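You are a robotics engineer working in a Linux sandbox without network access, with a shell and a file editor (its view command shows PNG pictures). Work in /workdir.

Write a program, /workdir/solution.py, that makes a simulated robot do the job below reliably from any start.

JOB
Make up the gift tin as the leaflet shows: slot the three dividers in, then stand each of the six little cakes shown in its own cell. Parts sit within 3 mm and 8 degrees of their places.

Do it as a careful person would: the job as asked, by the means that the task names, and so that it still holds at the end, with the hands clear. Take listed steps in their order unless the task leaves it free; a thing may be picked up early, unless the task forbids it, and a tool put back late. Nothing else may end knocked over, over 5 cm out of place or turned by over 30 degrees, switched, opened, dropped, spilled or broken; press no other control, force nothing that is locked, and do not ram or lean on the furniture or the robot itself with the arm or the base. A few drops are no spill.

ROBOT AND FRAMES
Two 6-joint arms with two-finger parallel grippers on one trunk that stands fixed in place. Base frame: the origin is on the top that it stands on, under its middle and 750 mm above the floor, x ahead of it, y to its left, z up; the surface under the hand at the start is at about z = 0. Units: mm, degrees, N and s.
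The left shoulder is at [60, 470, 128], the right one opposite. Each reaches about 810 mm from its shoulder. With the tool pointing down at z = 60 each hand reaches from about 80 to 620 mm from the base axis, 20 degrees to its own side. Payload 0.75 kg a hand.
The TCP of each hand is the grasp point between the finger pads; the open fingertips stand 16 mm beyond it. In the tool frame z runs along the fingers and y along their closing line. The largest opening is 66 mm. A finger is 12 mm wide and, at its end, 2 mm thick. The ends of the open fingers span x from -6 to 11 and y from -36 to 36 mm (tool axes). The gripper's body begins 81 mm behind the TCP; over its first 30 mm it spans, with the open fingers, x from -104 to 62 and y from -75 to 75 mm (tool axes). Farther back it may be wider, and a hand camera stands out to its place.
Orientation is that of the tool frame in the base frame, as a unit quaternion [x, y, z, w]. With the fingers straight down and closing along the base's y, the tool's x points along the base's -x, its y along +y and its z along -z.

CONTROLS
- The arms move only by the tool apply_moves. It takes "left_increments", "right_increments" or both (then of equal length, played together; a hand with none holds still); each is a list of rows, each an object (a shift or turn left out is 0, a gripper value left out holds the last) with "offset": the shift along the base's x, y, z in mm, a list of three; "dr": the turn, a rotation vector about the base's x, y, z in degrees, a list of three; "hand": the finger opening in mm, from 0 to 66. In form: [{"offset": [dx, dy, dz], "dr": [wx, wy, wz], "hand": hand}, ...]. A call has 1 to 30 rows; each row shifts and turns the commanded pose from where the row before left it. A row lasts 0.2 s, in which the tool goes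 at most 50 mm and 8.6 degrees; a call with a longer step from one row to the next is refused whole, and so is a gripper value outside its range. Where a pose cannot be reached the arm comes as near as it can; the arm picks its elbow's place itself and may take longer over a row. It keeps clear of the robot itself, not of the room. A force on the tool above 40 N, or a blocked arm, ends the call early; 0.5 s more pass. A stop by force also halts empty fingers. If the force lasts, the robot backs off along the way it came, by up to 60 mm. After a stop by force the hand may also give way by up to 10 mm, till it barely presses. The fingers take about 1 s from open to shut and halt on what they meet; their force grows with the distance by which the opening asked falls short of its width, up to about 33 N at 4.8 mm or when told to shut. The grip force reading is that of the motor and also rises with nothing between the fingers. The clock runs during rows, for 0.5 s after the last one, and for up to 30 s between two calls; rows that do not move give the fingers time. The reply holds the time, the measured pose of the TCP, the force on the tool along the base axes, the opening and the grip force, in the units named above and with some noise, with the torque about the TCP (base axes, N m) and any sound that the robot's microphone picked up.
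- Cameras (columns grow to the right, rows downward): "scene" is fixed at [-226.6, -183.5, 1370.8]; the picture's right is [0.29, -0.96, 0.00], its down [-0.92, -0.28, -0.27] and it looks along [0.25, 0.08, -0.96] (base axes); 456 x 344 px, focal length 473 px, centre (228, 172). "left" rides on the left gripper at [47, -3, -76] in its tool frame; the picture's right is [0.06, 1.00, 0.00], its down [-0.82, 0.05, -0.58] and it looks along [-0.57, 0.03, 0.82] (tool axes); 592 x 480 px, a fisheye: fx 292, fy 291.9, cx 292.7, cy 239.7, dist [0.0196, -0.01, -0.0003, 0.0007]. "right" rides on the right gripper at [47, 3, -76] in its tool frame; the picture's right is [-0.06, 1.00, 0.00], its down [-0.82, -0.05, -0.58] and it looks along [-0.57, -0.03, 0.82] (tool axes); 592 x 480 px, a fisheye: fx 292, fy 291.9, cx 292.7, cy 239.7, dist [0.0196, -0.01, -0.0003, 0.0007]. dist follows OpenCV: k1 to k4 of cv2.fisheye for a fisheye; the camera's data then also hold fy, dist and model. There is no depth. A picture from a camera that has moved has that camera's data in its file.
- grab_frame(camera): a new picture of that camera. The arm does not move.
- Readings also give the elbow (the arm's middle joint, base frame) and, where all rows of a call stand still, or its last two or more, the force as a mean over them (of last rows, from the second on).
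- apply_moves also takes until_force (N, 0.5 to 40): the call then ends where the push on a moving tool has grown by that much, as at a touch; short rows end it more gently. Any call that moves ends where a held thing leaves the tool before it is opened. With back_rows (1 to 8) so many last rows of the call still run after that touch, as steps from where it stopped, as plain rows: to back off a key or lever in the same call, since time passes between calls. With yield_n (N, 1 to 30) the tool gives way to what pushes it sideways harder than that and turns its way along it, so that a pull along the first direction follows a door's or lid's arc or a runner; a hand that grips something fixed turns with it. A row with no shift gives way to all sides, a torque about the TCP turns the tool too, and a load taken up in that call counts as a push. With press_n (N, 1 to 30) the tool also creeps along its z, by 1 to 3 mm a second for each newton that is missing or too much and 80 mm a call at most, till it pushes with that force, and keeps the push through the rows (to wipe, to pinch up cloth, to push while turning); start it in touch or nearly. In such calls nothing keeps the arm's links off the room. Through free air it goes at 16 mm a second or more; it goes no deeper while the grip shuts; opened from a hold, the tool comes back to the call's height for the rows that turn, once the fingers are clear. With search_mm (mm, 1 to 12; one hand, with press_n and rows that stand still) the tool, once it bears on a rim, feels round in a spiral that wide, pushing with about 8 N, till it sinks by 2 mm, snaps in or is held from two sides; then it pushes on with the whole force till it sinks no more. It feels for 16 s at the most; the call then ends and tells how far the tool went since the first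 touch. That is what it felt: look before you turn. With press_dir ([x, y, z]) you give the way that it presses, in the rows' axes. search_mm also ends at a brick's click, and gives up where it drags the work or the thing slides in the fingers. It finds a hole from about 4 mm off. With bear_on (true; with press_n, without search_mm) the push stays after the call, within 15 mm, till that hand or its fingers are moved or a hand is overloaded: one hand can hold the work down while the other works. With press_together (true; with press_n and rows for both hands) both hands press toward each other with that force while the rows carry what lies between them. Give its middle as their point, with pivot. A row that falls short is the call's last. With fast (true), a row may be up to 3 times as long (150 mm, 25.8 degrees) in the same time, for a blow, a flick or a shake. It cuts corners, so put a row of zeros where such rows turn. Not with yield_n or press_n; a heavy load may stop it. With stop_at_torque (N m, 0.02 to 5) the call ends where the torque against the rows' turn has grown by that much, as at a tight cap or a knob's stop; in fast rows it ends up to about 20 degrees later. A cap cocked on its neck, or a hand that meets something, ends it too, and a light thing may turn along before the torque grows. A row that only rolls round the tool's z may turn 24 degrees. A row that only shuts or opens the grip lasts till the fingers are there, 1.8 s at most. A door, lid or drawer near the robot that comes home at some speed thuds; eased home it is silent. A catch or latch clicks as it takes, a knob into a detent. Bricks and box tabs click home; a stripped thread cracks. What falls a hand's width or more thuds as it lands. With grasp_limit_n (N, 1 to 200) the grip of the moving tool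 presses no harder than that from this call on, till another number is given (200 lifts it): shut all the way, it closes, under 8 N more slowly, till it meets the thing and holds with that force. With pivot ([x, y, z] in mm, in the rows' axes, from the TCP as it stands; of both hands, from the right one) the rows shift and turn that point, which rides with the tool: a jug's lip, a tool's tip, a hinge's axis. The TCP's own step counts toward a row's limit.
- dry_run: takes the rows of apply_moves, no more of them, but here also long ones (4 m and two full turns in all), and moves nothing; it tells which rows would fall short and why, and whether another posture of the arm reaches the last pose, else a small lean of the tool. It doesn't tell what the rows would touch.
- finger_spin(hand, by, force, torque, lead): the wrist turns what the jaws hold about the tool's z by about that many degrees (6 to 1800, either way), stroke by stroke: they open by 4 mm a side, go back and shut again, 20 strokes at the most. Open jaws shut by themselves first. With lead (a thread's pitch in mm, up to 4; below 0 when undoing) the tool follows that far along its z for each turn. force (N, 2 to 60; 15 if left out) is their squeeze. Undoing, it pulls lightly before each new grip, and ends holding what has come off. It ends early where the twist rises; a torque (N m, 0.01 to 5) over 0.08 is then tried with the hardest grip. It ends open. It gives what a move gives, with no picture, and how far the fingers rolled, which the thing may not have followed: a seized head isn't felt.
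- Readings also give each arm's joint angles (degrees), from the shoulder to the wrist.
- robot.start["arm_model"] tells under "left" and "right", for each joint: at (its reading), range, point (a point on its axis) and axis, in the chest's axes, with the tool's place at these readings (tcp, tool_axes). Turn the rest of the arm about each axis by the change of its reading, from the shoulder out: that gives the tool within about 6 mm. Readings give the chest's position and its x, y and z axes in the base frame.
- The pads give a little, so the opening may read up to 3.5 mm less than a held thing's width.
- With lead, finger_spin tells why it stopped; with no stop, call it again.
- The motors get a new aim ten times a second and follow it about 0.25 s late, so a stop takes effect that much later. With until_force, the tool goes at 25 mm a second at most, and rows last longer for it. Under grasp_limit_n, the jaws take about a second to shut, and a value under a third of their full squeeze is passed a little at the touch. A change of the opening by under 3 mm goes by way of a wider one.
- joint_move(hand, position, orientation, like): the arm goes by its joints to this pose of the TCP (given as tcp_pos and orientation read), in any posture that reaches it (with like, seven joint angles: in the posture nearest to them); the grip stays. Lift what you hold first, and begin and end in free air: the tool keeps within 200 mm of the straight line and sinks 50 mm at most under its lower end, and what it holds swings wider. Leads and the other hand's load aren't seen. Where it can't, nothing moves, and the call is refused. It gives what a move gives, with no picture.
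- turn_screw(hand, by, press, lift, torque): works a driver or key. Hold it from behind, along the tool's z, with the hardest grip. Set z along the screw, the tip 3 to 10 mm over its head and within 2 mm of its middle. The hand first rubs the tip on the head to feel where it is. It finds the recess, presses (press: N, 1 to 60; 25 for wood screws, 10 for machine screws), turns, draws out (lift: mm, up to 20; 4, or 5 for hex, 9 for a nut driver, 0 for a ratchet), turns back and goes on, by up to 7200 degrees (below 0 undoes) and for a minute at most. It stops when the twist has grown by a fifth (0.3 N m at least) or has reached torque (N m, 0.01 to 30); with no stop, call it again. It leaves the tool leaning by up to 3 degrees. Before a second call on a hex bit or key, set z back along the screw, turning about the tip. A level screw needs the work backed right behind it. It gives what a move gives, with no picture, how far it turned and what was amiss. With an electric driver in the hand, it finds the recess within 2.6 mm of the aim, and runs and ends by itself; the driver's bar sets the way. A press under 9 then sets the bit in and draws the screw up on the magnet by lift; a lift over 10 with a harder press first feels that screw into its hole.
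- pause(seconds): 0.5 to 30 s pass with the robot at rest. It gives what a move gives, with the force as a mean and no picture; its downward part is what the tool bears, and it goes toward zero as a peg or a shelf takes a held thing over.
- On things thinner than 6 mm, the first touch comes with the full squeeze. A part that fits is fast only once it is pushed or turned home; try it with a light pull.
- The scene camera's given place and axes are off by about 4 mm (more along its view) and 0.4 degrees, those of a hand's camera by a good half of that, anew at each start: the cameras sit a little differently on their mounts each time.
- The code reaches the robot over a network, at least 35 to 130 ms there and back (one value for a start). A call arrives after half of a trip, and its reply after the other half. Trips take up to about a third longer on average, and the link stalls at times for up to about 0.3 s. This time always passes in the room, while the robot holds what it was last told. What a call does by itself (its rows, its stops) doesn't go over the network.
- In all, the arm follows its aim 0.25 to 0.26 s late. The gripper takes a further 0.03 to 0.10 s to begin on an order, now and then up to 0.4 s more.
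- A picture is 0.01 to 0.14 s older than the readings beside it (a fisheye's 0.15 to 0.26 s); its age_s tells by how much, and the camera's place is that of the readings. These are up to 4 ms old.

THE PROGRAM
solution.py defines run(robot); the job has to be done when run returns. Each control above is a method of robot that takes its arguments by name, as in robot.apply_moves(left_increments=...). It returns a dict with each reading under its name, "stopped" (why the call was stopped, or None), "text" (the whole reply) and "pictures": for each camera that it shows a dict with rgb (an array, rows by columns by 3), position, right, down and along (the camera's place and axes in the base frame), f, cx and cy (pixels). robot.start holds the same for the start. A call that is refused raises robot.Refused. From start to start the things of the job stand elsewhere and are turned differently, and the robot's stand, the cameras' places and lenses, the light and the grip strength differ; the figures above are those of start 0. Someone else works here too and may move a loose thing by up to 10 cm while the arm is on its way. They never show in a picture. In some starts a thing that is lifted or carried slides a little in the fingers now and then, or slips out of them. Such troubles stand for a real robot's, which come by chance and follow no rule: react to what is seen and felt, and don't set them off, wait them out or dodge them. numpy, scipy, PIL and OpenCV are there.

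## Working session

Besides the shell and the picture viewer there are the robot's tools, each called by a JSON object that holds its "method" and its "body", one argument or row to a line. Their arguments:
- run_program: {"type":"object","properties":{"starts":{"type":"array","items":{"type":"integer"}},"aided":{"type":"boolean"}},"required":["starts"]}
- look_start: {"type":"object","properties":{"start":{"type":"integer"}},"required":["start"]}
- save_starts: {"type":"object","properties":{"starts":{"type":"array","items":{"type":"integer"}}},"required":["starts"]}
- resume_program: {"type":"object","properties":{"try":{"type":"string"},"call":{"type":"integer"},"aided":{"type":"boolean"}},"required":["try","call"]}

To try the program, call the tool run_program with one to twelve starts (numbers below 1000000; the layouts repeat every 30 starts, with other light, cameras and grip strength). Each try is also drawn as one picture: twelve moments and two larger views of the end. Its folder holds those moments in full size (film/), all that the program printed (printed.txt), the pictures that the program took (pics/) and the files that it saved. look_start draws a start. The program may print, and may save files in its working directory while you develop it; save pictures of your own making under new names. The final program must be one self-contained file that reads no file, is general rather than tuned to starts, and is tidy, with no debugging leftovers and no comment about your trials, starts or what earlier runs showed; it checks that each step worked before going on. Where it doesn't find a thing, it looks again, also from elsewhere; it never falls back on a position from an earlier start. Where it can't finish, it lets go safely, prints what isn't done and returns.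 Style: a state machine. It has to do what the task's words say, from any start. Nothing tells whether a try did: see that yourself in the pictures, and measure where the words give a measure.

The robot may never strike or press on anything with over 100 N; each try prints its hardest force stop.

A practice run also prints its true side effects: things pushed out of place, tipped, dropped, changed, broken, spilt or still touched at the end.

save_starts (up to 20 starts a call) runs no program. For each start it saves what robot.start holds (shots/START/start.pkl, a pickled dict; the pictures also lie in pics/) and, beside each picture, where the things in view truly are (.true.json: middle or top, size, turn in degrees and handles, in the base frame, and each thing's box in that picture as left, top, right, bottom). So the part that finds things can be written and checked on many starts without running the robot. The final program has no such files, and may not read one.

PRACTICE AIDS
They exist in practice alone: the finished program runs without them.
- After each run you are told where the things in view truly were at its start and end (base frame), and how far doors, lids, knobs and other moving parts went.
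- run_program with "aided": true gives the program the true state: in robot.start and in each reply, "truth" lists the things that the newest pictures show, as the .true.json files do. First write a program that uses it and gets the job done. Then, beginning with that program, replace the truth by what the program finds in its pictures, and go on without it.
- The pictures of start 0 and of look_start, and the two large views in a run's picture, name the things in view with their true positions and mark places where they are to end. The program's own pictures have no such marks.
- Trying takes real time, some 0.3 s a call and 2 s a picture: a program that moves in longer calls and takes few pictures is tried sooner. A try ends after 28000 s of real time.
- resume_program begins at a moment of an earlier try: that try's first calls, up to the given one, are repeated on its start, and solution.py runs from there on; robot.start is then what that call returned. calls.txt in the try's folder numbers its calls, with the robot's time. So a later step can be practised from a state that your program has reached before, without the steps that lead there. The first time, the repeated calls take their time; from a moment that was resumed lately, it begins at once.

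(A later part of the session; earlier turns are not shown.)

```bash
cd /workdir && cat src/50_scene.py src/60_moves.py
```

```text
# ---------------------------------------------------------------- the scene

class Scene:
    """What is known of where things are. The board, as first seen, fixes the frame."""

    def __init__(self, robot):
        readings = dict(robot.start)
        self.robot = robot
        self.arms = [Arm(robot, side, readings) for side in ("left", "right")]
        self.board = self.tin = self.leaflet = None
        self.tin_doubt = spread(4, 4, 3)
        self.stand = Pose()
        self.dividers = [Divider("long divider", 176, LONG_SLOT)] + [Divider("short divider", 117, slot) for slot in SHORT_SLOTS]
        self.cakes = [Cake(name) for name in FLAVOURS]
        self.clips = {}

    def other(self, arm):
        return self.arms[arm is self.arms[0]]

    def arms_by_nearness(self, place):
        return sorted(self.arms, key=lambda arm: math.dist(arm.linkage.shoulder, place))

    def furniture(self):
        """The stand, the arms' bases, and the leaflet or, till it is found, all the room that it may take."""
        leaflets = [self.leaflet] if self.leaflet else [self.board @ Pose((BOARD_HALF[0], y, 0)) for y in (-400, 0, 400)]
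        groups = [(STAND, self.stand)] + [(LEAFLET, pose) for pose in leaflets]
        groups += [(ARM_BASE, Pose(arm.linkage.shoulder * (1, 1, 0))) for arm in self.arms]
        return [solid.carried_by(pose) for solids, pose in groups for solid in solids]

    def parts(self, but=None):
        return [part for part in self.dividers + self.cakes if part.pose and part is not but]

    def screens(self, but=None):
        """All that stands on the table or the board."""
        tin = [solid.carried_by(self.tin) for solid in [TIN_BASE] + TIN_WALLS]
        return self.furniture() + tin + [part.solid for part in self.parts(but)]

    def solids(self, but=None):
        return [*ROOM, BOARD.carried_by(self.board), *self.clips.values()] + self.screens(but)

    def overview(self):
        return View(self.robot.grab_frame(camera="scene")["pictures"]["scene"])

    def find_board(self, view):
        _, board = view.find_pattern([(is_board(view.smooth) - is_wood(view.smooth), (0, 0), BOARD_HALF)],
                                     (270, 0, BOARD_TOP), 300, range(-45, 46, 3), 8)
        match = match_edges([view.sighting(board_outline, board.slid)], spread(15, 15, 3), (12, 6, 3))
        if match.share > 0.3:
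            self.board = board.slid(match.x)
        return match.share > 0.3

    def find_tin(self, view):
        """Empty or filled, the tin is a gap in the blue of the board with a green rim."""
        blue, green = is_board(view.smooth), is_tin(view.smooth) * ramp(chroma(view.smooth)[0], -0.12, -0.2)
        patches = [(evidence, (0, 0), np.add(TIN_RIM_HALF, wider))
                   for evidence, wider in ((-2.5 * green, -10), (3 * green - blue, 2), (blue, 16))]
        score, tin = view.find_pattern(patches, self.board.p + Z * 22, 130, range(-90, 90, 3), 3)
        trace('TIN', float(score), tin)
        if score > 0.4:
            self.move_tin(tin)
            self.tin_doubt = spread(4, 4, 3)
        return score > 0.4

    def find_stand(self, views):
        match = match_edges([view.sighting(stand_outline, lambda x: Pose((*x, 0))) for view in views], spread(8, 8), (20, 10, 5, 3))
        self.stand = Pose((*match.x, 0))
        trace('stand', match.x, match.found, match.sought)

    def find_leaflet(self, views):
        paper = is_paper(views[-1].smooth) - is_wood(views[-1].smooth) - is_board(views[-1].smooth)
        score, foot = views[-1].find_pattern([(paper, (12, 0), (8, SHEET_HALF)), (-paper, (-8, 0), (8, SHEET_HALF))],
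                                             self.board.to_world(X * 170), 220, range(-20, 21, 2))
        match = match_edges([view.sighting(lambda eye: [SHEET_EDGES], lambda x: foot.slid(x) @ SHEET) for view in views],
                            spread(10, 20, 3), (30, 20, 10, 5, 3))
        trace('leaflet', score, foot, match.x, match.found, match.sought)
        if score > 1.2 and match.share > 0.6:
            self.leaflet = foot.slid(match.x)

    def read_panel(self, view):
        """The cakes that the leaflet shows in the six cells, or None if they can't be told."""
        shown = []
        for cell in CELLS:
            spots = (np.vstack([ring(radius, 0) for radius in (5, 8, 11)]) + cell.p * (1, 1, 0)) * PANEL_SCALE
            pixels = view.project((self.leaflet @ PANEL).to_world(spots))
            colours = view.sample(pixels)
            colour = chroma(np.median(colours[colours.sum(1) >= np.median(colours.sum(1))], 0))[:2]
            off, cake = min(((math.dist(colour, cake.flavour.printed), cake) for cake in self.cakes), key=first)
            trace('  panel', cake.name, off)
            if off > 0.22 or cake in shown or not view.shows(pixels).all():
                return None
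            shown.append(cake)
        return shown

    def look(self, *arms):
        """Take a picture with each hand, and learn from them where the hands and the tin truly are."""
        views = [arm.photograph() for arm in arms]
        tools = [arm.pose for arm in arms]
        blocks = [np.arange(6) + 3 + 6 * k for k in range(len(arms))]
        for arm in self.arms:
            if arm.held:
                arm.held.pose = arm.load
        screens = self.furniture() + [part.solid for part in self.parts()]

        def sightings(arm, view, tool, block):
            def seen(x):
                return (tool.nudged(x[block]) @ arm.mount).inverse()

            arm.mask_gripper(view)
            view.screens = self.other(arm).solids()
            return [Sighting(view, board_outline, lambda x: seen(x) @ self.board, screens),
                    Sighting(view, tin_outline, lambda x: seen(x) @ self.tin.slid(x), screens)]

        prior = linalg.block_diag(self.tin_doubt, *(arm.calibration.doubt(arm.joints) for arm in arms))
        unsure = np.sqrt(np.diag(prior).max())
        match = match_edges(sum(map(sightings, arms, views, tools, blocks), []), prior,
                            (45, 30, 15, 6, 3) if unsure > 3.5 else (16, 8, 4, 3))
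        trace('look', ''.join(a.side[0] for a in arms), match.x, match.found, match.sought)
        if match.found[1::2].sum() < 0.2 * match.sought[1::2].sum() - 10:
            raise TinMoved("the tin is not where it was")
        self.move_tin(self.tin.slid(match.x))
        self.tin_doubt = np.linalg.inv(match.information + match.stiffness)[:3, :3] + spread(0.2, 0.2, 0.08)
        for arm, view, tool, block in zip(arms, views, tools, blocks):
            information, pull = match.about(block)
            true = tool.nudged(match.x[block])
            arm.calibration.learn(arm.joints, information, pull + information @ (true.step_from(arm.reading) - match.x[block]))
            view.camera = true @ arm.mount
        return views

    def move_tin(self, pose):
        for part in self.parts():
            if part.placed:
                part.pose = pose @ self.tin.inverse() @ part.pose
        self.tin = pose

    def locate(self, part, views):
        """Tells whether the views show a part, where it was or elsewhere. It is lost if they should and don't."""
        screens = self.screens(part)

        def showing(pose):
            return [view for view in views if math.dist(view.camera.p, pose.p) < 420
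                    and view.sees(pose.to_world(part.landmarks), screens).mean() > 0.6]

        def fitted(pose):
            quality, pose = part.find(showing(pose), pose, screens, self.solids(part))
            apart = all(np.median(other.solid.distance(pose.to_world(part.points))) > 3 for other in self.parts(part))
            return quality * apart, pose

        if part.pose and not showing(part.pose):
            return False
        fits = [fitted(part.pose) if part.pose else (0, None)]
        taken = [other.pose for other in self.parts(part)]
        guesses = itertools.chain(*map(part.guesses, views), [self.tin @ part.place] if part.handled else [])
        for guess in guesses if fits[0][0] < 1.15 else []:
            if all(math.dist(guess.p, pose.p) > 15 for pose in taken) and math.dist(guess.p, self.board.p) < 500 and showing(guess):
                fits.append(fitted(guess))
                taken.append(guess)
        quality, pose = max(fits, key=first)
        if part.pose or pose: trace(' locate', part.name, part.pose, '->', pose, float(quality))
        part.pose = pose if quality > 1 else None
        return quality > 1

    def locate_loose(self, views, but=None):
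        for part in self.dividers + self.cakes:
            if not part.placed and part is not but:
                self.locate(part, views)

    def misfit(self, part):
        return part.misfit(self.tin @ part.place)

    def track(self, part, views):
        """Follow a part through a small move; tells whether it was found."""
        quality, pose = part.track(views, part.pose, self.screens(part), self.solids(part))
        trace(' track', part.name, pose, pose.step_from(part.pose), quality)
        if quality > 1:
            part.pose = pose
        return quality > 1

    def measure_hold(self, arm, *watchers, standing_at=None):
        """See how the held part sits in the fingers now; tells whether it was seen there."""
        part, views = arm.held, self.look(arm, *watchers)
        start = Pose((*arm.load.p[:2], standing_at or arm.load.p[2]), arm.load.R)
        trace('STANDS' if standing_at else 'HELD', part.name, arm.opening)
        quality, pose = part.track_held(views, start, self.screens(part), 0.3 if standing_at else 1.2)
        trace(' track', part.name, pose, pose.step_from(arm.load), quality)
        if quality > 1:
            arm.grip = pose.inverse() @ arm.pose
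        part.pose = arm.load
        return quality > 1


# ---------------------------------------------------------------- planning moves

# grip is the tool's pose in the part's frame. The part is carried or dragged from source to goal,
# which is in the tin's frame if in_tin.
Plan = namedtuple("Plan", "arm grip opening source goal in_tin dragged")

HOVER = 32.0  # how far back along the fingers the hand stops before and after a grip


def hovering(tool, distance=HOVER):
    return tool @ Pose(-Z * distance)


def shortest_way(costs):
    """The legs from stop 0 to stop 1; a leg that costs nothing is closed."""
    before = dijkstra(costs, indices=0, return_predecessors=True)[1]
    way = [1]
    while before[way[0]] >= 0:
        way.insert(0, before[way[0]])
    return list(zip(way, way[1:]))


class Planner:
    """Chooses routes, viewpoints and grips that keep the arms clear of the scene."""

    def __init__(self, scene):
        self.scene = scene
        self.failed_grips = []  # tool poses

    @staticmethod
    def room(arm, q, opening, solids):
        """The least gap around the hand, less an allowance for its less well known parts.

        The robot itself also keeps its fingers off the stand, going by its readings.
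        """
        tool, tips = arm.pose_at(q), finger_skin(opening)
        if arm.held:
            tips = np.vstack([tips, arm.grip.to_local(arm.held.points)])
        return min(clearance(solids, tool.to_world(tips)), clearance(solids, tool.to_world(HAND_SKIN)) - 4,
                   clearance(solids, arm.forearm(q).to_world(FOREARM_SKIN)) - 15,
                   clearance(STAND, arm.linkage.tool(q).to_world(finger_skin(opening))) - 10)

    def obstacles(self, arm):
        return self.scene.solids(arm.held) + self.scene.other(arm).solids()

    def route(self, arm, goal):
        """Postures that lead to a tool pose, with more room the farther they are from its ends; None if there are none."""
        solids, here = self.obstacles(arm), arm.pose
        start, end = arm.joints, arm.solve(goal)
        ends = [(pose.p, self.room(arm, q, arm.opening, solids)) for pose, q in ((here, start), (goal, end))]

        def raised(pose, height, inward):
            shift = Z * max(height - pose.p[2], 0) + unit(arm.linkage.shoulder - pose.p) * (inward, inward, 0)
            return np.clip(arm.solve(pose.shifted(shift)), *arm.linkage.limits.T)

        def free(q, wanted):
            needed = min(wanted, *(room + 0.2 * math.dist(place, arm.pose_at(q).p) for place, room in ends))
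            return self.room(arm, q, arm.opening, solids) > needed - 2

        @functools.cache
        def leg(a, b, wanted):
            path = list(np.linspace(stops[a], stops[b], int(rows[a, b]) + 2)[1:])
            return path if all(free(q, wanted) for q in path) else None

        halfway = here.nudged(goal.step_from(here) / 2)
        stops = [start, end, arm.solve(arm.home)] + [np.r_[q[0], -6, 95, 0, 80, q[5]] for q in (start, end)]
        stops += itertools.starmap(raised, itertools.product((here, halfway, goal), (0, 90, 170), (0, 70, 140, -70)))
        places = [arm.linkage.tool(q).p for q in stops]
        rows = np.maximum(cdist(places, places) / 28, cdist(stops, stops, "chebyshev") / 7)
        for wanted in (20, 10):
            usable = [free(q, wanted) for q in stops]
            costs = (rows + 2) * np.outer(usable, usable)
            while legs := shortest_way(costs):
                blocked = next((pair for pair in legs if not leg(*pair, wanted)), None)
                if not blocked:
                    return sum((leg(*pair, wanted) for pair in legs), [])
                costs[blocked] = 0
        return None

    def travel(self, arm, goal):
        path = self.route(arm, goal)
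        if path is None:
            raise Trouble(f"no free way for the {arm.side} arm")
        arm.follow(path)

    def park(self, arm):
        if np.linalg.norm(arm.home.step_from(arm.pose)) > 30:
            self.travel(arm, arm.home)

    def aim(self, arm, points, distance, dislike, but=None):
        """Bring a hand's camera to where it sees the points; dislike rates the direction from them to it."""
        middle = points.mean(0)
        solids = self.obstacles(arm)
        screens = self.scene.screens(but) + self.scene.other(arm).solids()
        here, options = arm.joints, []
        for yaw, lean, off_axis, farther in itertools.product(range(0, 360, 15), (25, 10, -5, -20, -35, -50), (8, 22), (1, 1.3)):
            axes = pointing_down(middle, yaw, lean).R
            back = -axes @ turn(Y * -off_axis)[:, 2]
            tool = Pose(middle + back * distance * farther - axes @ arm.mount.p, axes)
            q = arm.linkage.joints(tool)
            if arm.linkage.margin(q) > 4:
                framed = arm.last_view.shows(arm.last_view.pixels((tool @ arm.mount).to_local(points)))
                options.append((dislike(back) + 10 * (1 - framed.mean()) + 2 * farther + np.abs(q - here).max() / 200, tool))

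        @functools.cache
        def hindrance(tool):
            if self.room(arm, arm.solve(tool), arm.opening, solids) < 25:
                return math.inf
            return 10 * hidden(screens, (tool @ arm.mount).p, points).mean()

        for _ in range(6):
            cost, tool = cheapest(options, hindrance)
            path = tool and self.route(arm, tool)
            trace(' aim', arm.side, middle, float(cost), tool, bool(path))
            if path:
                arm.follow(path)
                return True
            options = [option for option in options if tool and math.dist(option[1].p, tool.p) > 50]
        return False

    def strains(self, part):
        """A function that tells how cramped a hand is when it takes or leaves the part in a tool pose."""
        solids, known = self.scene.solids(part), {}

        def strain(arm, tool, gape):
            key = arm.side, gape, *np.round(tool.p / 2), *np.round(30 * tool.R.ravel())
            if key not in known:
                postures = [arm.solve(pose) for pose in (tool, hovering(tool), tool.shifted(Z * 40))]
                margin = min(map(arm.linkage.margin, postures))
                room = clearance(solids, tool.to_world(TIP + np.linspace(-Y, Y, 25) * (part.width + gape) / 2))
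                room = min(room, *(self.room(arm, q, part.width + gape, solids) for q in postures)) if margin > 0 else 0
                posture = 2 * ramp(margin, 15, 0) + 3 * arm.linkage.stretch(postures[0]) + np.abs(postures[0][[3, 5]]).sum() / 200
                failures = sum(np.linalg.norm(tool.step_from(failed)) < 18 for failed in self.failed_grips)
                known[key] = 8 / room + posture + 3 * failures if room > 0.5 else math.inf
            return known[key]

        return strain

    def choose(self, part, goals, in_tin, dragged=False):
        """The easiest Plan that takes the part to one of goals(grip), which are (cost, pose) pairs."""
        strain, frame = self.strains(part), self.scene.tin if in_tin else Pose()
        gapes = [(0.7 * k, gape) for k, gape in enumerate(part.handling.gapes)]
        least, plan = math.inf, None
        grips = part.pinches() if dragged else part.grips()
        for (cost, grip), arm in itertools.product(sorted(grips, key=first), self.scene.arms):
            taking, gape = cheapest(gapes, lambda gape: strain(arm, part.pose @ grip, gape), least - cost)
            cost += taking
            if cost < least:
                putting, goal = cheapest(goals(grip), lambda goal: strain(arm, frame @ goal @ grip, part.handling.release),
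                                         least - cost)
                if cost + putting < least:
                    least, plan = cost + putting, Plan(arm, grip, part.width + gape, part.pose, goal, in_tin, dragged)
        trace(' choose', part.name, float(least))
        return plan

    def into(self, part, place):
        return self.choose(part, lambda grip: [(0, place.spun(angle)) for angle in part.spins], in_tin=True)

    def off_the_walls(self, cake):
        """A plan that drags a cake to the middle of the cell that it has fallen into."""
        here = self.scene.tin.inverse() @ cake.pose
        way = min(((cell.p - here.p) * (1, 1, 0) for cell in CELLS), key=np.linalg.norm)
        if np.abs(way).max() > CELL / 2:
            return None
        return self.choose(cake, lambda grip: [(0, here.shifted(way))], in_tin=True, dragged=True)

    def free_spots(self, cake):
        """A few roomy spots on the board or the table, well off the board's edge, each with its cost."""
        scene, spots = self.scene, []
        things = scene.screens(cake) + list(scene.clips.values())
        for x, y in itertools.product(range(-260, 101, 20), range(-300, 301, 20)):
            inside = min(BOARD_HALF[0] - abs(x), BOARD_HALF[1] - abs(y))
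            spot = scene.board.to_world((x, y, BOARD_TOP * (inside > 0)))
            room = clearance(things, spot[None] + Z * CAKE_MIDDLE, 80)
            way, onward = math.dist(spot, cake.pose.p), math.dist(spot, scene.tin.p)
            beside_tin = TIN_BASE.carried_by(scene.tin).distance(spot) > 0
            if abs(inside) >= 30 and room > 38 and beside_tin and spot[0] > 30 and (way > 60 or cake.pose.tilt > 5):
                spots.append((100 / room + 0.5 * (inside < 0) + (way + 2 * onward) / 500, spot))
        chosen = []
        for cost, spot in sorted(spots, key=first):
            if all(math.dist(spot, other) > 70 for _, other in chosen):
                chosen.append((cost, spot))
        return chosen[:5]

    def aside(self, cake):
        """A plan that stands a cake on a free spot, or else lays it where a hand can come at it from its top."""
        strain = self.strains(cake)

        def righting(spot, yaw):
            tools = [pointing_down(spot + Z * CAKE_MIDDLE, yaw + about, lean) for about, lean in ((180, -55), (0, 35))]
            return min(strain(arm, tool @ Pose(-cake.HELD_AT), 18) for arm in self.scene.arms for tool in tools)

        def held_level(grip):
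            for lean in cake.LEANS:
                pose = Pose(R=pointing_down((0, 0, 0), 0, lean).R @ grip.R.T)
                yield pose.shifted(-Z * pose.to_world(cake.points)[:, 2].min())

        def standing(grip):
            return [(cost + pose.tilt / 6, place @ pose)
                    for pose in held_level(grip) if pose.tilt < 22 for cost, place in places]

        def lying(grip):
            return [(cost + 20 * (pose.tilt > 125), place.spun(-heading(pose.R[:, 2])) @ pose) for pose in held_level(grip)
                    if abs(pose.tilt - cake.pose.tilt) < 8 or abs(pose.tilt - 100) < 12 for cost, place in beds]

        places = [(cost, Pose(spot).spun(yaw)) for cost, spot in self.free_spots(cake) for yaw in range(0, 360, 30)]
        beds = [(cost + 2 * righting(place.p, heading(place.R[:, 0])), place) for cost, place in places]
        return self.choose(cake, standing, in_tin=False) or self.choose(cake, lying, in_tin=False)
```

```bash
cd /workdir && cat src/30_arm.py src/40_things.py
```

```text
# ---------------------------------------------------------------- the arms

OPEN = 66.0
STILL = {"offset": [0, 0, 0]}
TIP = np.array([3.1, 0.0, 16.0])  # middle between the fingertips, tool frame

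# Corners of one finger in the tool frame; y counts from the face of its tip.
FINGER_BLADE = np.array([(8, 0, 16), (8, 2, 16), (-1.8, 0, 16), (-1.8, 2, 16),
                         (20, 6, -42), (20, 27, -42), (-23, 6, -42), (-23, 27, -42)])
FINGER_ROOT = np.array([(x, y, z) for x, z in ((28, -40), (34, -52), (-23, -42), (-31, -68), (10, -80))
                        for y in (6, 29)])
FINGER_LINES = [((8.7, 3.5, 12.4), (14.82, 16.82, -18.2), (1, 0.5, 1)),
                ((6, -0.1, 16), (0, -0.1, 16), (0, -1, 0)),
                ((-3.46, 0.33, 11.4), (-17.73, 4.32, -27.7), (0, -1, 0))]

# Finger rail, small camera, large camera and wrist.
HAND = [Solid(Pose(centre), half) for centre, half in (((0, 0, -96), (34, 75, 15)), ((47, 0, -86), (15, 16, 14)),
                                                       ((-75, 0, -121), (36, 25, 26)), ((0, 0, -170), (36, 36, 60)))]
FOREARM = Solid(Pose((0, 0, 150)), (32, 32, 175))
HAND_SKIN, FOREARM_SKIN = np.vstack([solid.skin(18) for solid in HAND]), FOREARM.skin(35)


class Trouble(Exception):
    """A step did not work. The heavier that weighs, the less often it is tried again."""

    weight = 1


class Blocked(Trouble):
    weight = 5


class Lost(Trouble):
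    weight = 8


class TinMoved(Trouble):
    pass


def on_finger(points, opening, side):
    return (np.asarray(points, float) + Y * opening / 2) * (1, side, 1)


@functools.cache
def finger_skin(opening):
    blade = np.linspace(FINGER_BLADE[:4], FINGER_BLADE[4:], 15)
    outside = (blade[:, 1] + blade[:, 3]) / 2
    finger = np.vstack([blade.reshape(-1, 3), outside, FINGER_ROOT])
    return np.vstack([on_finger(finger, opening, side) for side in (-1, 1)])


class Linkage:
    """Kinematics of one arm: waist, shoulder, elbow, forearm roll, wrist bend, wrist roll."""

    def __init__(self, model, chest):
        points = np.array(model["point"], float)
        self.sense = np.sign(model["axis"][0][2])
        self.shoulder = points[1] + chest
        upper_arm = points[3] - points[1]
        self.upper = np.linalg.norm(upper_arm)
        self.fore = np.linalg.norm(points[5] - points[3])
        self.hand = np.linalg.norm(model["tcp"] - points[5])
        outward = turn(Z * self.sense * model["at"][0])[:, 0]
        self.kink = np.degrees(np.arctan2(upper_arm @ outward, upper_arm[2])) - model["at"][1]
        self.limits = np.delete(np.array(model["range"], float), 2, 0) + (6, -6)
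        self.limits[2, 0] = self.kink + 17  # short of a stretched elbow
        self.limits[4, 0] = 14  # short of a straight wrist

    def chain(self, q):
        """Points on the six joints, their axes, and the tool's pose."""
        waist = turn(Z * self.sense * q[0])
        elbow = self.shoulder + waist @ turn(Y * (q[1] + self.kink))[:, 2] * self.upper
        forearm = waist @ turn(Y * (q[1] + q[2])) @ turn(Z * self.sense * q[3])
        wrist = elbow + forearm[:, 2] * self.fore
        tool = forearm @ turn(Y * q[4]) @ turn(Z * self.sense * q[5])
        points = np.array([self.shoulder, self.shoulder, elbow, wrist, wrist, wrist])
        axes = np.array([self.sense * Z, waist[:, 1], waist[:, 1], self.sense * forearm[:, 2], forearm[:, 1],
                         self.sense * tool[:, 2]])
        return points, axes, Pose(wrist + tool[:, 2] * self.hand, tool)

    def tool(self, q):
        return self.chain(q)[2]

    def jacobian(self, q):
        points, axes, tool = self.chain(q)
        return np.c_[np.radians(np.cross(axes, tool.p - points)), axes].T

    def droop(self, q):
        """How far the hand's weight pulls each joint off its command."""
        points, axes, tool = self.chain(q)
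        levers = (axes * np.cross(tool.to_world((-10, 0, -125)) - points, Z)).sum(1)
        return levers * (0, 0.0024, 0.0012, 0.01, 0.011, 0)

    def joints(self, pose):
        wrist = pose.p - self.hand * pose.R[:, 2] - self.shoulder
        span = np.linalg.norm(wrist)

        def corner(near, far):
            return np.degrees(np.arccos(np.clip((near ** 2 + span ** 2 - far ** 2) / (2 * near * span), -1, 1)))

        shoulder = angle_between(wrist, Z) - corner(self.upper, self.fore) - self.kink
        forearm = angle_between(wrist, Z) + corner(self.fore, self.upper)
        rest = (turn(Z * heading(wrist)) @ turn(Y * forearm)).T @ pose.R
        return np.array([self.sense * heading(wrist), shoulder, forearm - shoulder, self.sense * heading(rest[:, 2]),
                         angle_between(rest[:, 2], Z), self.sense * heading((-rest[2, 0], rest[2, 1]))])

    def margin(self, q):
        """Degrees left to the nearest joint limit."""
        return min((q - self.limits[:, 0]).min(), (self.limits[:, 1] - q).min())

    def stretch(self, q):
        """From 0 for a bent arm to 1 for a stretched one, which is hard to place finely."""
        return ramp(q[2] - self.kink, 60, 20) ** 2


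class Calibration:
    """Gaussian process over the joint angles for the true tool pose less the one that is read."""

    JOINT_OFFSET = np.array([1.5, 1.2, 1.5, 3.5, 3.5, 5.0]) ** 2
    JOINT_WAVE = 0.35 ** 2
    CONSTANT = np.array([7, 7, 1, 0.15, 0.15, 0.6]) ** 2
    REGIONAL = np.array([1.2, 1.2, 1.0, 0.2, 0.2, 0.2]) ** 2
    LOCAL = np.array([0.35, 0.35, 0.3, 0.08, 0.08, 0.08]) ** 2

    def __init__(self, linkage):
        self.linkage = linkage
        self.joints, self.jacobians = np.zeros((0, 6)), np.zeros((0, 6, 6))
        self.information, self.pulls = [], []
        self.weights, self.precision = np.zeros(0), np.zeros((0, 0))

    def kernel(self, q, jacobian, others, jacobians):
        apart = (others - q) ** 2
        by_joint = self.JOINT_OFFSET + self.JOINT_WAVE * np.exp(-apart / (2 * 45 ** 2))
        distance = apart @ np.array([1, 1, 0.4, 0.2, 0.2, 0.05])[:, None]
        direct = (self.CONSTANT + self.REGIONAL * np.exp(-distance / (2 * 20 ** 2))
                  + self.LOCAL * np.exp(-np.sqrt(distance) / 2))
        blocks = (jacobian * by_joint[:, None]) @ jacobians.transpose(0, 2, 1) + direct[:, None] * np.eye(6)
        return blocks.transpose(1, 0, 2).reshape(6, -1)

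    def error(self, q):
        return self.kernel(q, self.linkage.jacobian(q), self.joints, self.jacobians) @ self.weights

    def doubt(self, q):
        jacobian = self.linkage.jacobian(q)
        shared = self.kernel(q, jacobian, self.joints, self.jacobians)
        return (self.kernel(q, jacobian, q[None], jacobian[None]) - shared @ self.precision @ shared.T
                + np.diag(self.LOCAL))

    def learn(self, q, information, pull):
        self.joints = np.r_[self.joints, [q]]
        self.jacobians = np.r_[self.jacobians, [self.linkage.jacobian(q)]]
        self.information.append(information)
        self.pulls.append(pull)
        gram = np.vstack([self.kernel(*seen, self.joints, self.jacobians) for seen in zip(self.joints, self.jacobians)])
        gram += np.diag(np.tile(self.LOCAL / 6, len(self.joints)))
        information = linalg.block_diag(*self.information)
        solved = np.linalg.solve(np.eye(len(gram)) + information @ gram, np.c_[np.concatenate(self.pulls), information])
        self.weights, self.precision = solved[:, 0], solved[:, 1:]


class Lag:
    """Kalman filter for how far each joint rests behind its command: an offset, plus or minus friction."""

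    FRICTION = np.array([0.33, 0.63, 0.46, 0.11, 0.09, 0.28])

    def __init__(self):
        self.state = np.r_[np.zeros(6), self.FRICTION]
        self.covariance = spread(*np.ones(6), *self.FRICTION / 8)

    def expected(self, direction):
        return self.state[:6] + self.state[6:] * direction

    def learn(self, travel, lag, jacobian):
        drift = 0.015 + 0.015 * np.abs(travel).max()
        self.covariance += spread(*np.full(6, drift), *self.FRICTION * drift / 40)
        moved, strain = np.abs(travel) > 0.13, lag - self.state[:6]
        stuck = ~moved & (np.abs(strain) > self.state[6:] - 0.05)
        direction, telling = np.sign(np.where(moved, travel, strain)), moved | stuck
        rows = np.c_[np.eye(6), np.diag(direction)][telling]
        inverse = np.linalg.inv(jacobian)[telling]
        noise = 0.24 ** 2 * inverse @ inverse.T + 0.06 ** 2 * np.eye(len(rows))
        gain = self.covariance @ rows.T @ np.linalg.inv(rows @ self.covariance @ rows.T + noise)
        self.state += gain @ ((lag + 0.05 * stuck * direction)[telling] - rows @ self.state)
        self.state[6:] = np.clip(self.state[6:], 0.6 * self.FRICTION, 1.5 * self.FRICTION)
        self.covariance -= gain @ rows @ self.covariance


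class Arm:
    """One arm with its gripper and camera. Poses are true ones, not readings."""

    def __init__(self, robot, side, readings):
        self.robot, self.side, self.readings = robot, side, readings
        self.linkage = Linkage(robot.start["arm_model"][side], np.array(robot.start["chest position"]))
        self.calibration = Calibration(self.linkage)
        self.home = pointing_down(self.linkage.shoulder * (1, 0.93, 0) + (230, 0, 180))
        self.mount = self.reading.inverse() @ camera_pose(robot.start["pictures"][side])
        self.gain = None
        self.last_view = None
        self.held = self.grip = None  # the part in the fingers, and the tool's pose in that part's frame
        self.restart()

    def restart(self):
        self.lag = Lag()
        self.command = self.linkage.tool(self.joints + self.linkage.droop(self.joints))

    @property
    def joints(self):
        """The joint readings, sharpened by the less coarsely rounded reading of the tool."""
        q = np.delete(self.readings[self.side + "_joint angles"], 2)
        tool = Pose(self.readings[self.side + "_tcp_pos"],
                    Rotation.from_quat(self.readings[self.side + "_orientation"]).as_matrix())
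        jacobian = self.linkage.jacobian(q)
        miss = tool.step_from(self.linkage.tool(q))
        return q + np.linalg.solve(jacobian.T @ jacobian + 2 * np.eye(6), jacobian.T @ miss)

    @property
    def reading(self):
        return self.linkage.tool(self.joints)

    @property
    def opening(self):
        return max(self.readings[self.side + "_gripper_width"], 0)

    @property
    def pose(self):
        return self.pose_at(self.joints)

    @property
    def load(self):
        """The pose of the held part."""
        return self.pose @ self.grip.inverse()

    def pose_at(self, q):
        return self.linkage.tool(q).nudged(self.calibration.error(q))

    def solve(self, pose):
        """Joint readings at which the tool truly has this pose."""
        q = self.linkage.joints(pose)
        for _ in range(2):
            q = self.linkage.joints(pose.nudged(-self.calibration.error(q)))
        return q

    def forearm(self, q):
        elbow, wrist = self.linkage.chain(q)[0][2:4]
        return facing(elbow, wrist - elbow)

    def solids(self):
        fingers = [Solid(Pose((0, 0, z)), (x, self.opening / 2 + y, half))
                   for z, half, x, y in ((6, 10, 11, 10), (-17, 13, 18, 22), (-56, 26, 34, 30))]
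        tool = self.pose
        return [solid.carried_by(tool) for solid in fingers + HAND] + [FOREARM.carried_by(self.forearm(self.joints))]

    def send(self, rows, **options):
        reply = self.robot.apply_moves(**{self.side + "_increments": rows}, **options)
        self.readings.update(reply)
        if reply["stopped"] or "out of reach" in reply["text"]:
            self.restart()
            why = reply["stopped"] or "it can go no farther"
            raise (Blocked if "force" in why or "blocked" in why else Trouble)(f"{self.side} arm: {why}")

    def rows_to(self, q, direction):
        """Rows that command each joint ahead of a posture by its lag when it goes in this direction."""
        target = self.linkage.tool(q + self.linkage.droop(q) + self.lag.expected(direction))
        step, self.command = target.step_from(self.command), target
        count = int(max(np.linalg.norm(step[:3]) / 48, np.linalg.norm(step[3:]) / 8.4)) + 1
        return [{"offset": (step[:3] / count).tolist(), "dr": (step[3:] / count).tolist()}] * count

    def follow(self, path, touching=False):
        """Go through joint postures, one a row. At the end the joints are eased, or they would creep on."""
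        path = np.array([self.joints, *path])
        rows, direction = [], np.zeros(6)
        for k, q in enumerate(path[1:], 1):
            travel = path[min(k + 2, len(path) - 1)] - path[max(k - 3, 0)]
            direction = np.where(np.abs(travel) > 0.04, np.sign(travel), direction)
            rows += self.rows_to(q, direction)
        pulled_to = self.linkage.joints(self.command)
        rows += [STILL, STILL] + self.rows_to(path[-1], 0)
        for start in range(0, len(rows), 30):
            self.send(rows[start:start + 30])
        q = self.joints
        if not touching and np.abs(q - path[-1]).max() < 4:
            travel = np.ptp(path, axis=0) * direction if len(path) > 5 else q - path[0]
            self.lag.learn(travel, pulled_to - self.linkage.droop(q) - q, self.linkage.jacobian(q))

    def line(self, goal, pace=10.0, touching=False):
        """Straight move at so many mm a row."""
        start = self.pose
        step = goal.step_from(start)
        count = int(max(np.linalg.norm(step[:3]), 3 * np.linalg.norm(step[3:])) / pace) + 1
        path = [self.solve(start.nudged(step * (k + 1) / count)) for k in range(count)]
        if min(map(self.linkage.margin, path)) < min(-5, self.linkage.margin(self.joints) - 1):
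            raise Trouble(f"out of the {self.side} arm's reach")
        self.follow(path, touching)

    def settle(self, goal, tolerance=0.8, pace=10.0):
        """Go to a pose, and again as long as the sticking joints leave the tool beside it."""
        for _ in range(8):
            self.line(goal, pace)
            if self.pose.p[2] > goal.p[2] + 12:
                raise Blocked(f"the {self.side} hand does not come down")
            if np.linalg.norm(goal.step_from(self.pose) * (1, 1, 0.5, 0.5, 0.5, 1)) < tolerance:
                return
            tolerance *= 1.1

    def set_fingers(self, opening, force=200):
        self.send([{"hand": float(min(opening, OPEN))}, STILL], grasp_limit_n=force)

    def photograph(self):
        view = View(self.robot.grab_frame(camera=self.side)["pictures"][self.side], self.gain)
        view.camera = self.pose @ self.mount
        self.last_view = view
        return view

    def mask_gripper(self, view):
        rows, columns = np.indices(view.usable.shape)
        view.usable[np.hypot(columns - view.centre[0], rows - view.centre[1]) > 1.02 * view.focal[0]] = 0
        view.usable[-40:] = 0
        for part, side in itertools.product((FINGER_BLADE, FINGER_ROOT), (-1, 1)):
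            corners = view.pixels(self.mount.to_local(on_finger(part, self.opening, side)))
            outline = cv2.convexHull(corners.round().astype(np.int32))
            cv2.fillConvexPoly(view.usable, outline, 0)
            cv2.polylines(view.usable, [outline], True, 0, 7)

    def find_mount(self, view):
        """Learn from the fingers' outline how the camera sits on the gripper."""
        lines = [(on_finger(start, self.opening, side), on_finger(end, self.opening, side), on_finger(out, 0, side))
                 for start, end, out in FINGER_LINES for side in (-1, 1)]
        edges = [straight_edges(lines, finger_edge, 1.5)]
        match = match_edges([Sighting(view, lambda eye: edges, lambda x: self.mount.nudged(x).inverse())],
                            spread(2, 2, 3, 0.15, 0.15, 0.15), (20, 10, 5, 3))
        if match.share > 0.6:
            self.mount = self.mount.nudged(match.x)
        return match.share > 0.6


# ---------------------------------------------------------------- the things

BOARD_HALF, BOARD_TOP = (130.0, 320.0), 8.0
TIN_RIM_HALF, TIN_FOOT_HALF, TIN_INNER_HALF = (62.1, 91.6), (60.8, 90.3), (58.9, 88.4)
TIN_FLOOR, TIN_RIM = 13.0, 36.0  # heights over the table
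CELL = 59.0


def rectangle(half, height, test, spacing, facing=1, **options):
    a, b = half
    lines = [((side * a, 4 - b, height), (side * a, b - 4, height), facing * side * X) for side in (-1, 1)]
    lines += [((4 - a, side * b, height), (a - 4, side * b, height), facing * side * Y) for side in (-1, 1)]
    return straight_edges(lines, test, spacing, **options)


def faces(edge, eye):
    """How squarely the eye sees the wall at each point of a level edge; below 0 it is behind it."""
    sight = eye - edge.points
    return (sight * edge.outward).sum(1) / np.maximum(sight[:, 2], 1)


BOARD_EDGES = (rectangle(np.subtract(BOARD_HALF, 0.5), BOARD_TOP, board_top_edge, 8),
               rectangle(np.add(BOARD_HALF, 0.4), 0, board_foot_edge, 8))
TIN_EDGES = (rectangle(TIN_RIM_HALF, TIN_RIM - 0.15, tin_outer_edge, 3, gap=2),
             rectangle(TIN_FOOT_HALF, BOARD_TOP, tin_outer_edge, 3),
             rectangle(TIN_INNER_HALF, TIN_RIM, tin_inner_edge, 3, -1, gap=2),
             rectangle(TIN_INNER_HALF, TIN_FLOOR, tin_inner_edge, 3, -1))


def board_outline(eye):
    top, foot = BOARD_EDGES
    return [top.where(faces(top, eye) < 0), foot.where(faces(foot, eye) > 0)]


def tin_outline(eye):
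    """A wall seen at a grazing angle mirrors what lies beside it, and then only its rim shows."""
    def off_guides(edge):
        x, y = np.abs(edge.points[:, :2].T)
        return (x > 8) & (np.abs(y - CELL / 2) > 8)

    rim, foot, lip, floor = TIN_EDGES
    edges = [foot.where(faces(foot, eye) > 0.3), rim.where(faces(rim, eye) < 0.12),
             lip.where((faces(lip, eye) < 0.25) & off_guides(lip)),
             floor.where((faces(floor, eye) > 0.25) & off_guides(floor))]
    return edges if angle_between(eye - Z * TIN_RIM, Z) < 72 else edges[:1]


def ring(radius, height, count=24):
    angles = np.linspace(0, 2 * np.pi, count, endpoint=False)
    return np.c_[radius * np.cos(angles), radius * np.sin(angles), np.full(count, height)]


def stand_outline(eye):
    """The two upright sides of the round foot of the camera's stand."""
    aside = np.degrees(np.arccos(min(STAND_RADIUS / math.hypot(*eye[:2]), 1)))
    sides = [turn(Z * (heading(eye) + angle))[:, 0] for angle in (-aside, aside)]
    return [straight_edges([(side * STAND_RADIUS + Z * 8, side * STAND_RADIUS + Z * 36, side) for side in sides], stand_edge, 2)]


STAND_RADIUS = 50.0
STAND = [Solid(Pose(), (radius, radius, height), True) for radius, height in ((STAND_RADIUS, 40), (32, 103))]
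STAND.append(Solid(Pose(), (36, 36, 58)))
STAND.append(Solid(Pose((-105, 0, 390), turn(Y * -20)), (22, 22, 320), True))
ARM_BASE = [Solid(Pose(), (110, 110, 6), True), Solid(Pose(), (68, 68, 190), True), Solid(Pose(X * -125), (80, 60, 60))]
# The table, a shelf above it, and walls that may stand right beside the arms' bases.
ROOM = ([Solid(Pose(Z * z), (1500, 1500, 100)) for z in (-100, 660)]
        + [Solid(Pose(Y * y), (1500, 100, 1500)) for y in (-690, 690)])
BOARD = Solid(Pose(), (*BOARD_HALF, BOARD_TOP))
TIN_BASE = Solid(Pose(), (*TIN_FOOT_HALF, TIN_FLOOR - 1))
TIN_WALLS = ([Solid(Pose(X * x), (1.8, TIN_RIM_HALF[1], TIN_RIM)) for x in (-60.7, 60.7)]
             + [Solid(Pose(Y * y), (TIN_RIM_HALF[0], 1.8, TIN_RIM)) for y in (-90.2, 90.2)]
             + [Solid(Pose((x, y, 0)), (3, 5, TIN_RIM)) for x in (-56, 56) for y in (-CELL / 2, CELL / 2)]
             + [Solid(Pose(Y * y), (5, 3, TIN_RIM)) for y in (-85.5, 85.5)])

# Places in the tin, in the leaflet's order: the long divider, the short ones, the far row, the near row.
LONG_SLOT = Pose(Z * 25, turn(Z * 90))
SHORT_SLOTS = [Pose((0, y, 25)) for y in (-CELL / 2, CELL / 2)]
CELLS = [Pose((x, y, 28)) for x in (CELL / 2, -CELL / 2) for y in (CELL, 0, -CELL)]

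SHEET = Pose(Z * 6.3, turn(Y * -60))  # the leaflet's face, from the middle of its foot: x up the sheet, y to the left
SHEET_HALF = 210.0
SHEET_EDGES = straight_edges([(Y * -SHEET_HALF, Y * SHEET_HALF, -X)]
                             + [(side * SHEET_HALF, side * SHEET_HALF + X * 120, side) for side in (-Y, Y)], paper_edge, 4)
PANEL, PANEL_SCALE = SHEET @ Pose((64.2, -126, 0)), 0.75  # its picture of the tin from above
LEAFLET = [Solid(SHEET @ Pose((145, 0, -50.5)), (155, 225, 50)), Solid(Pose(X * 290), (100, 1500, 1000))]
```

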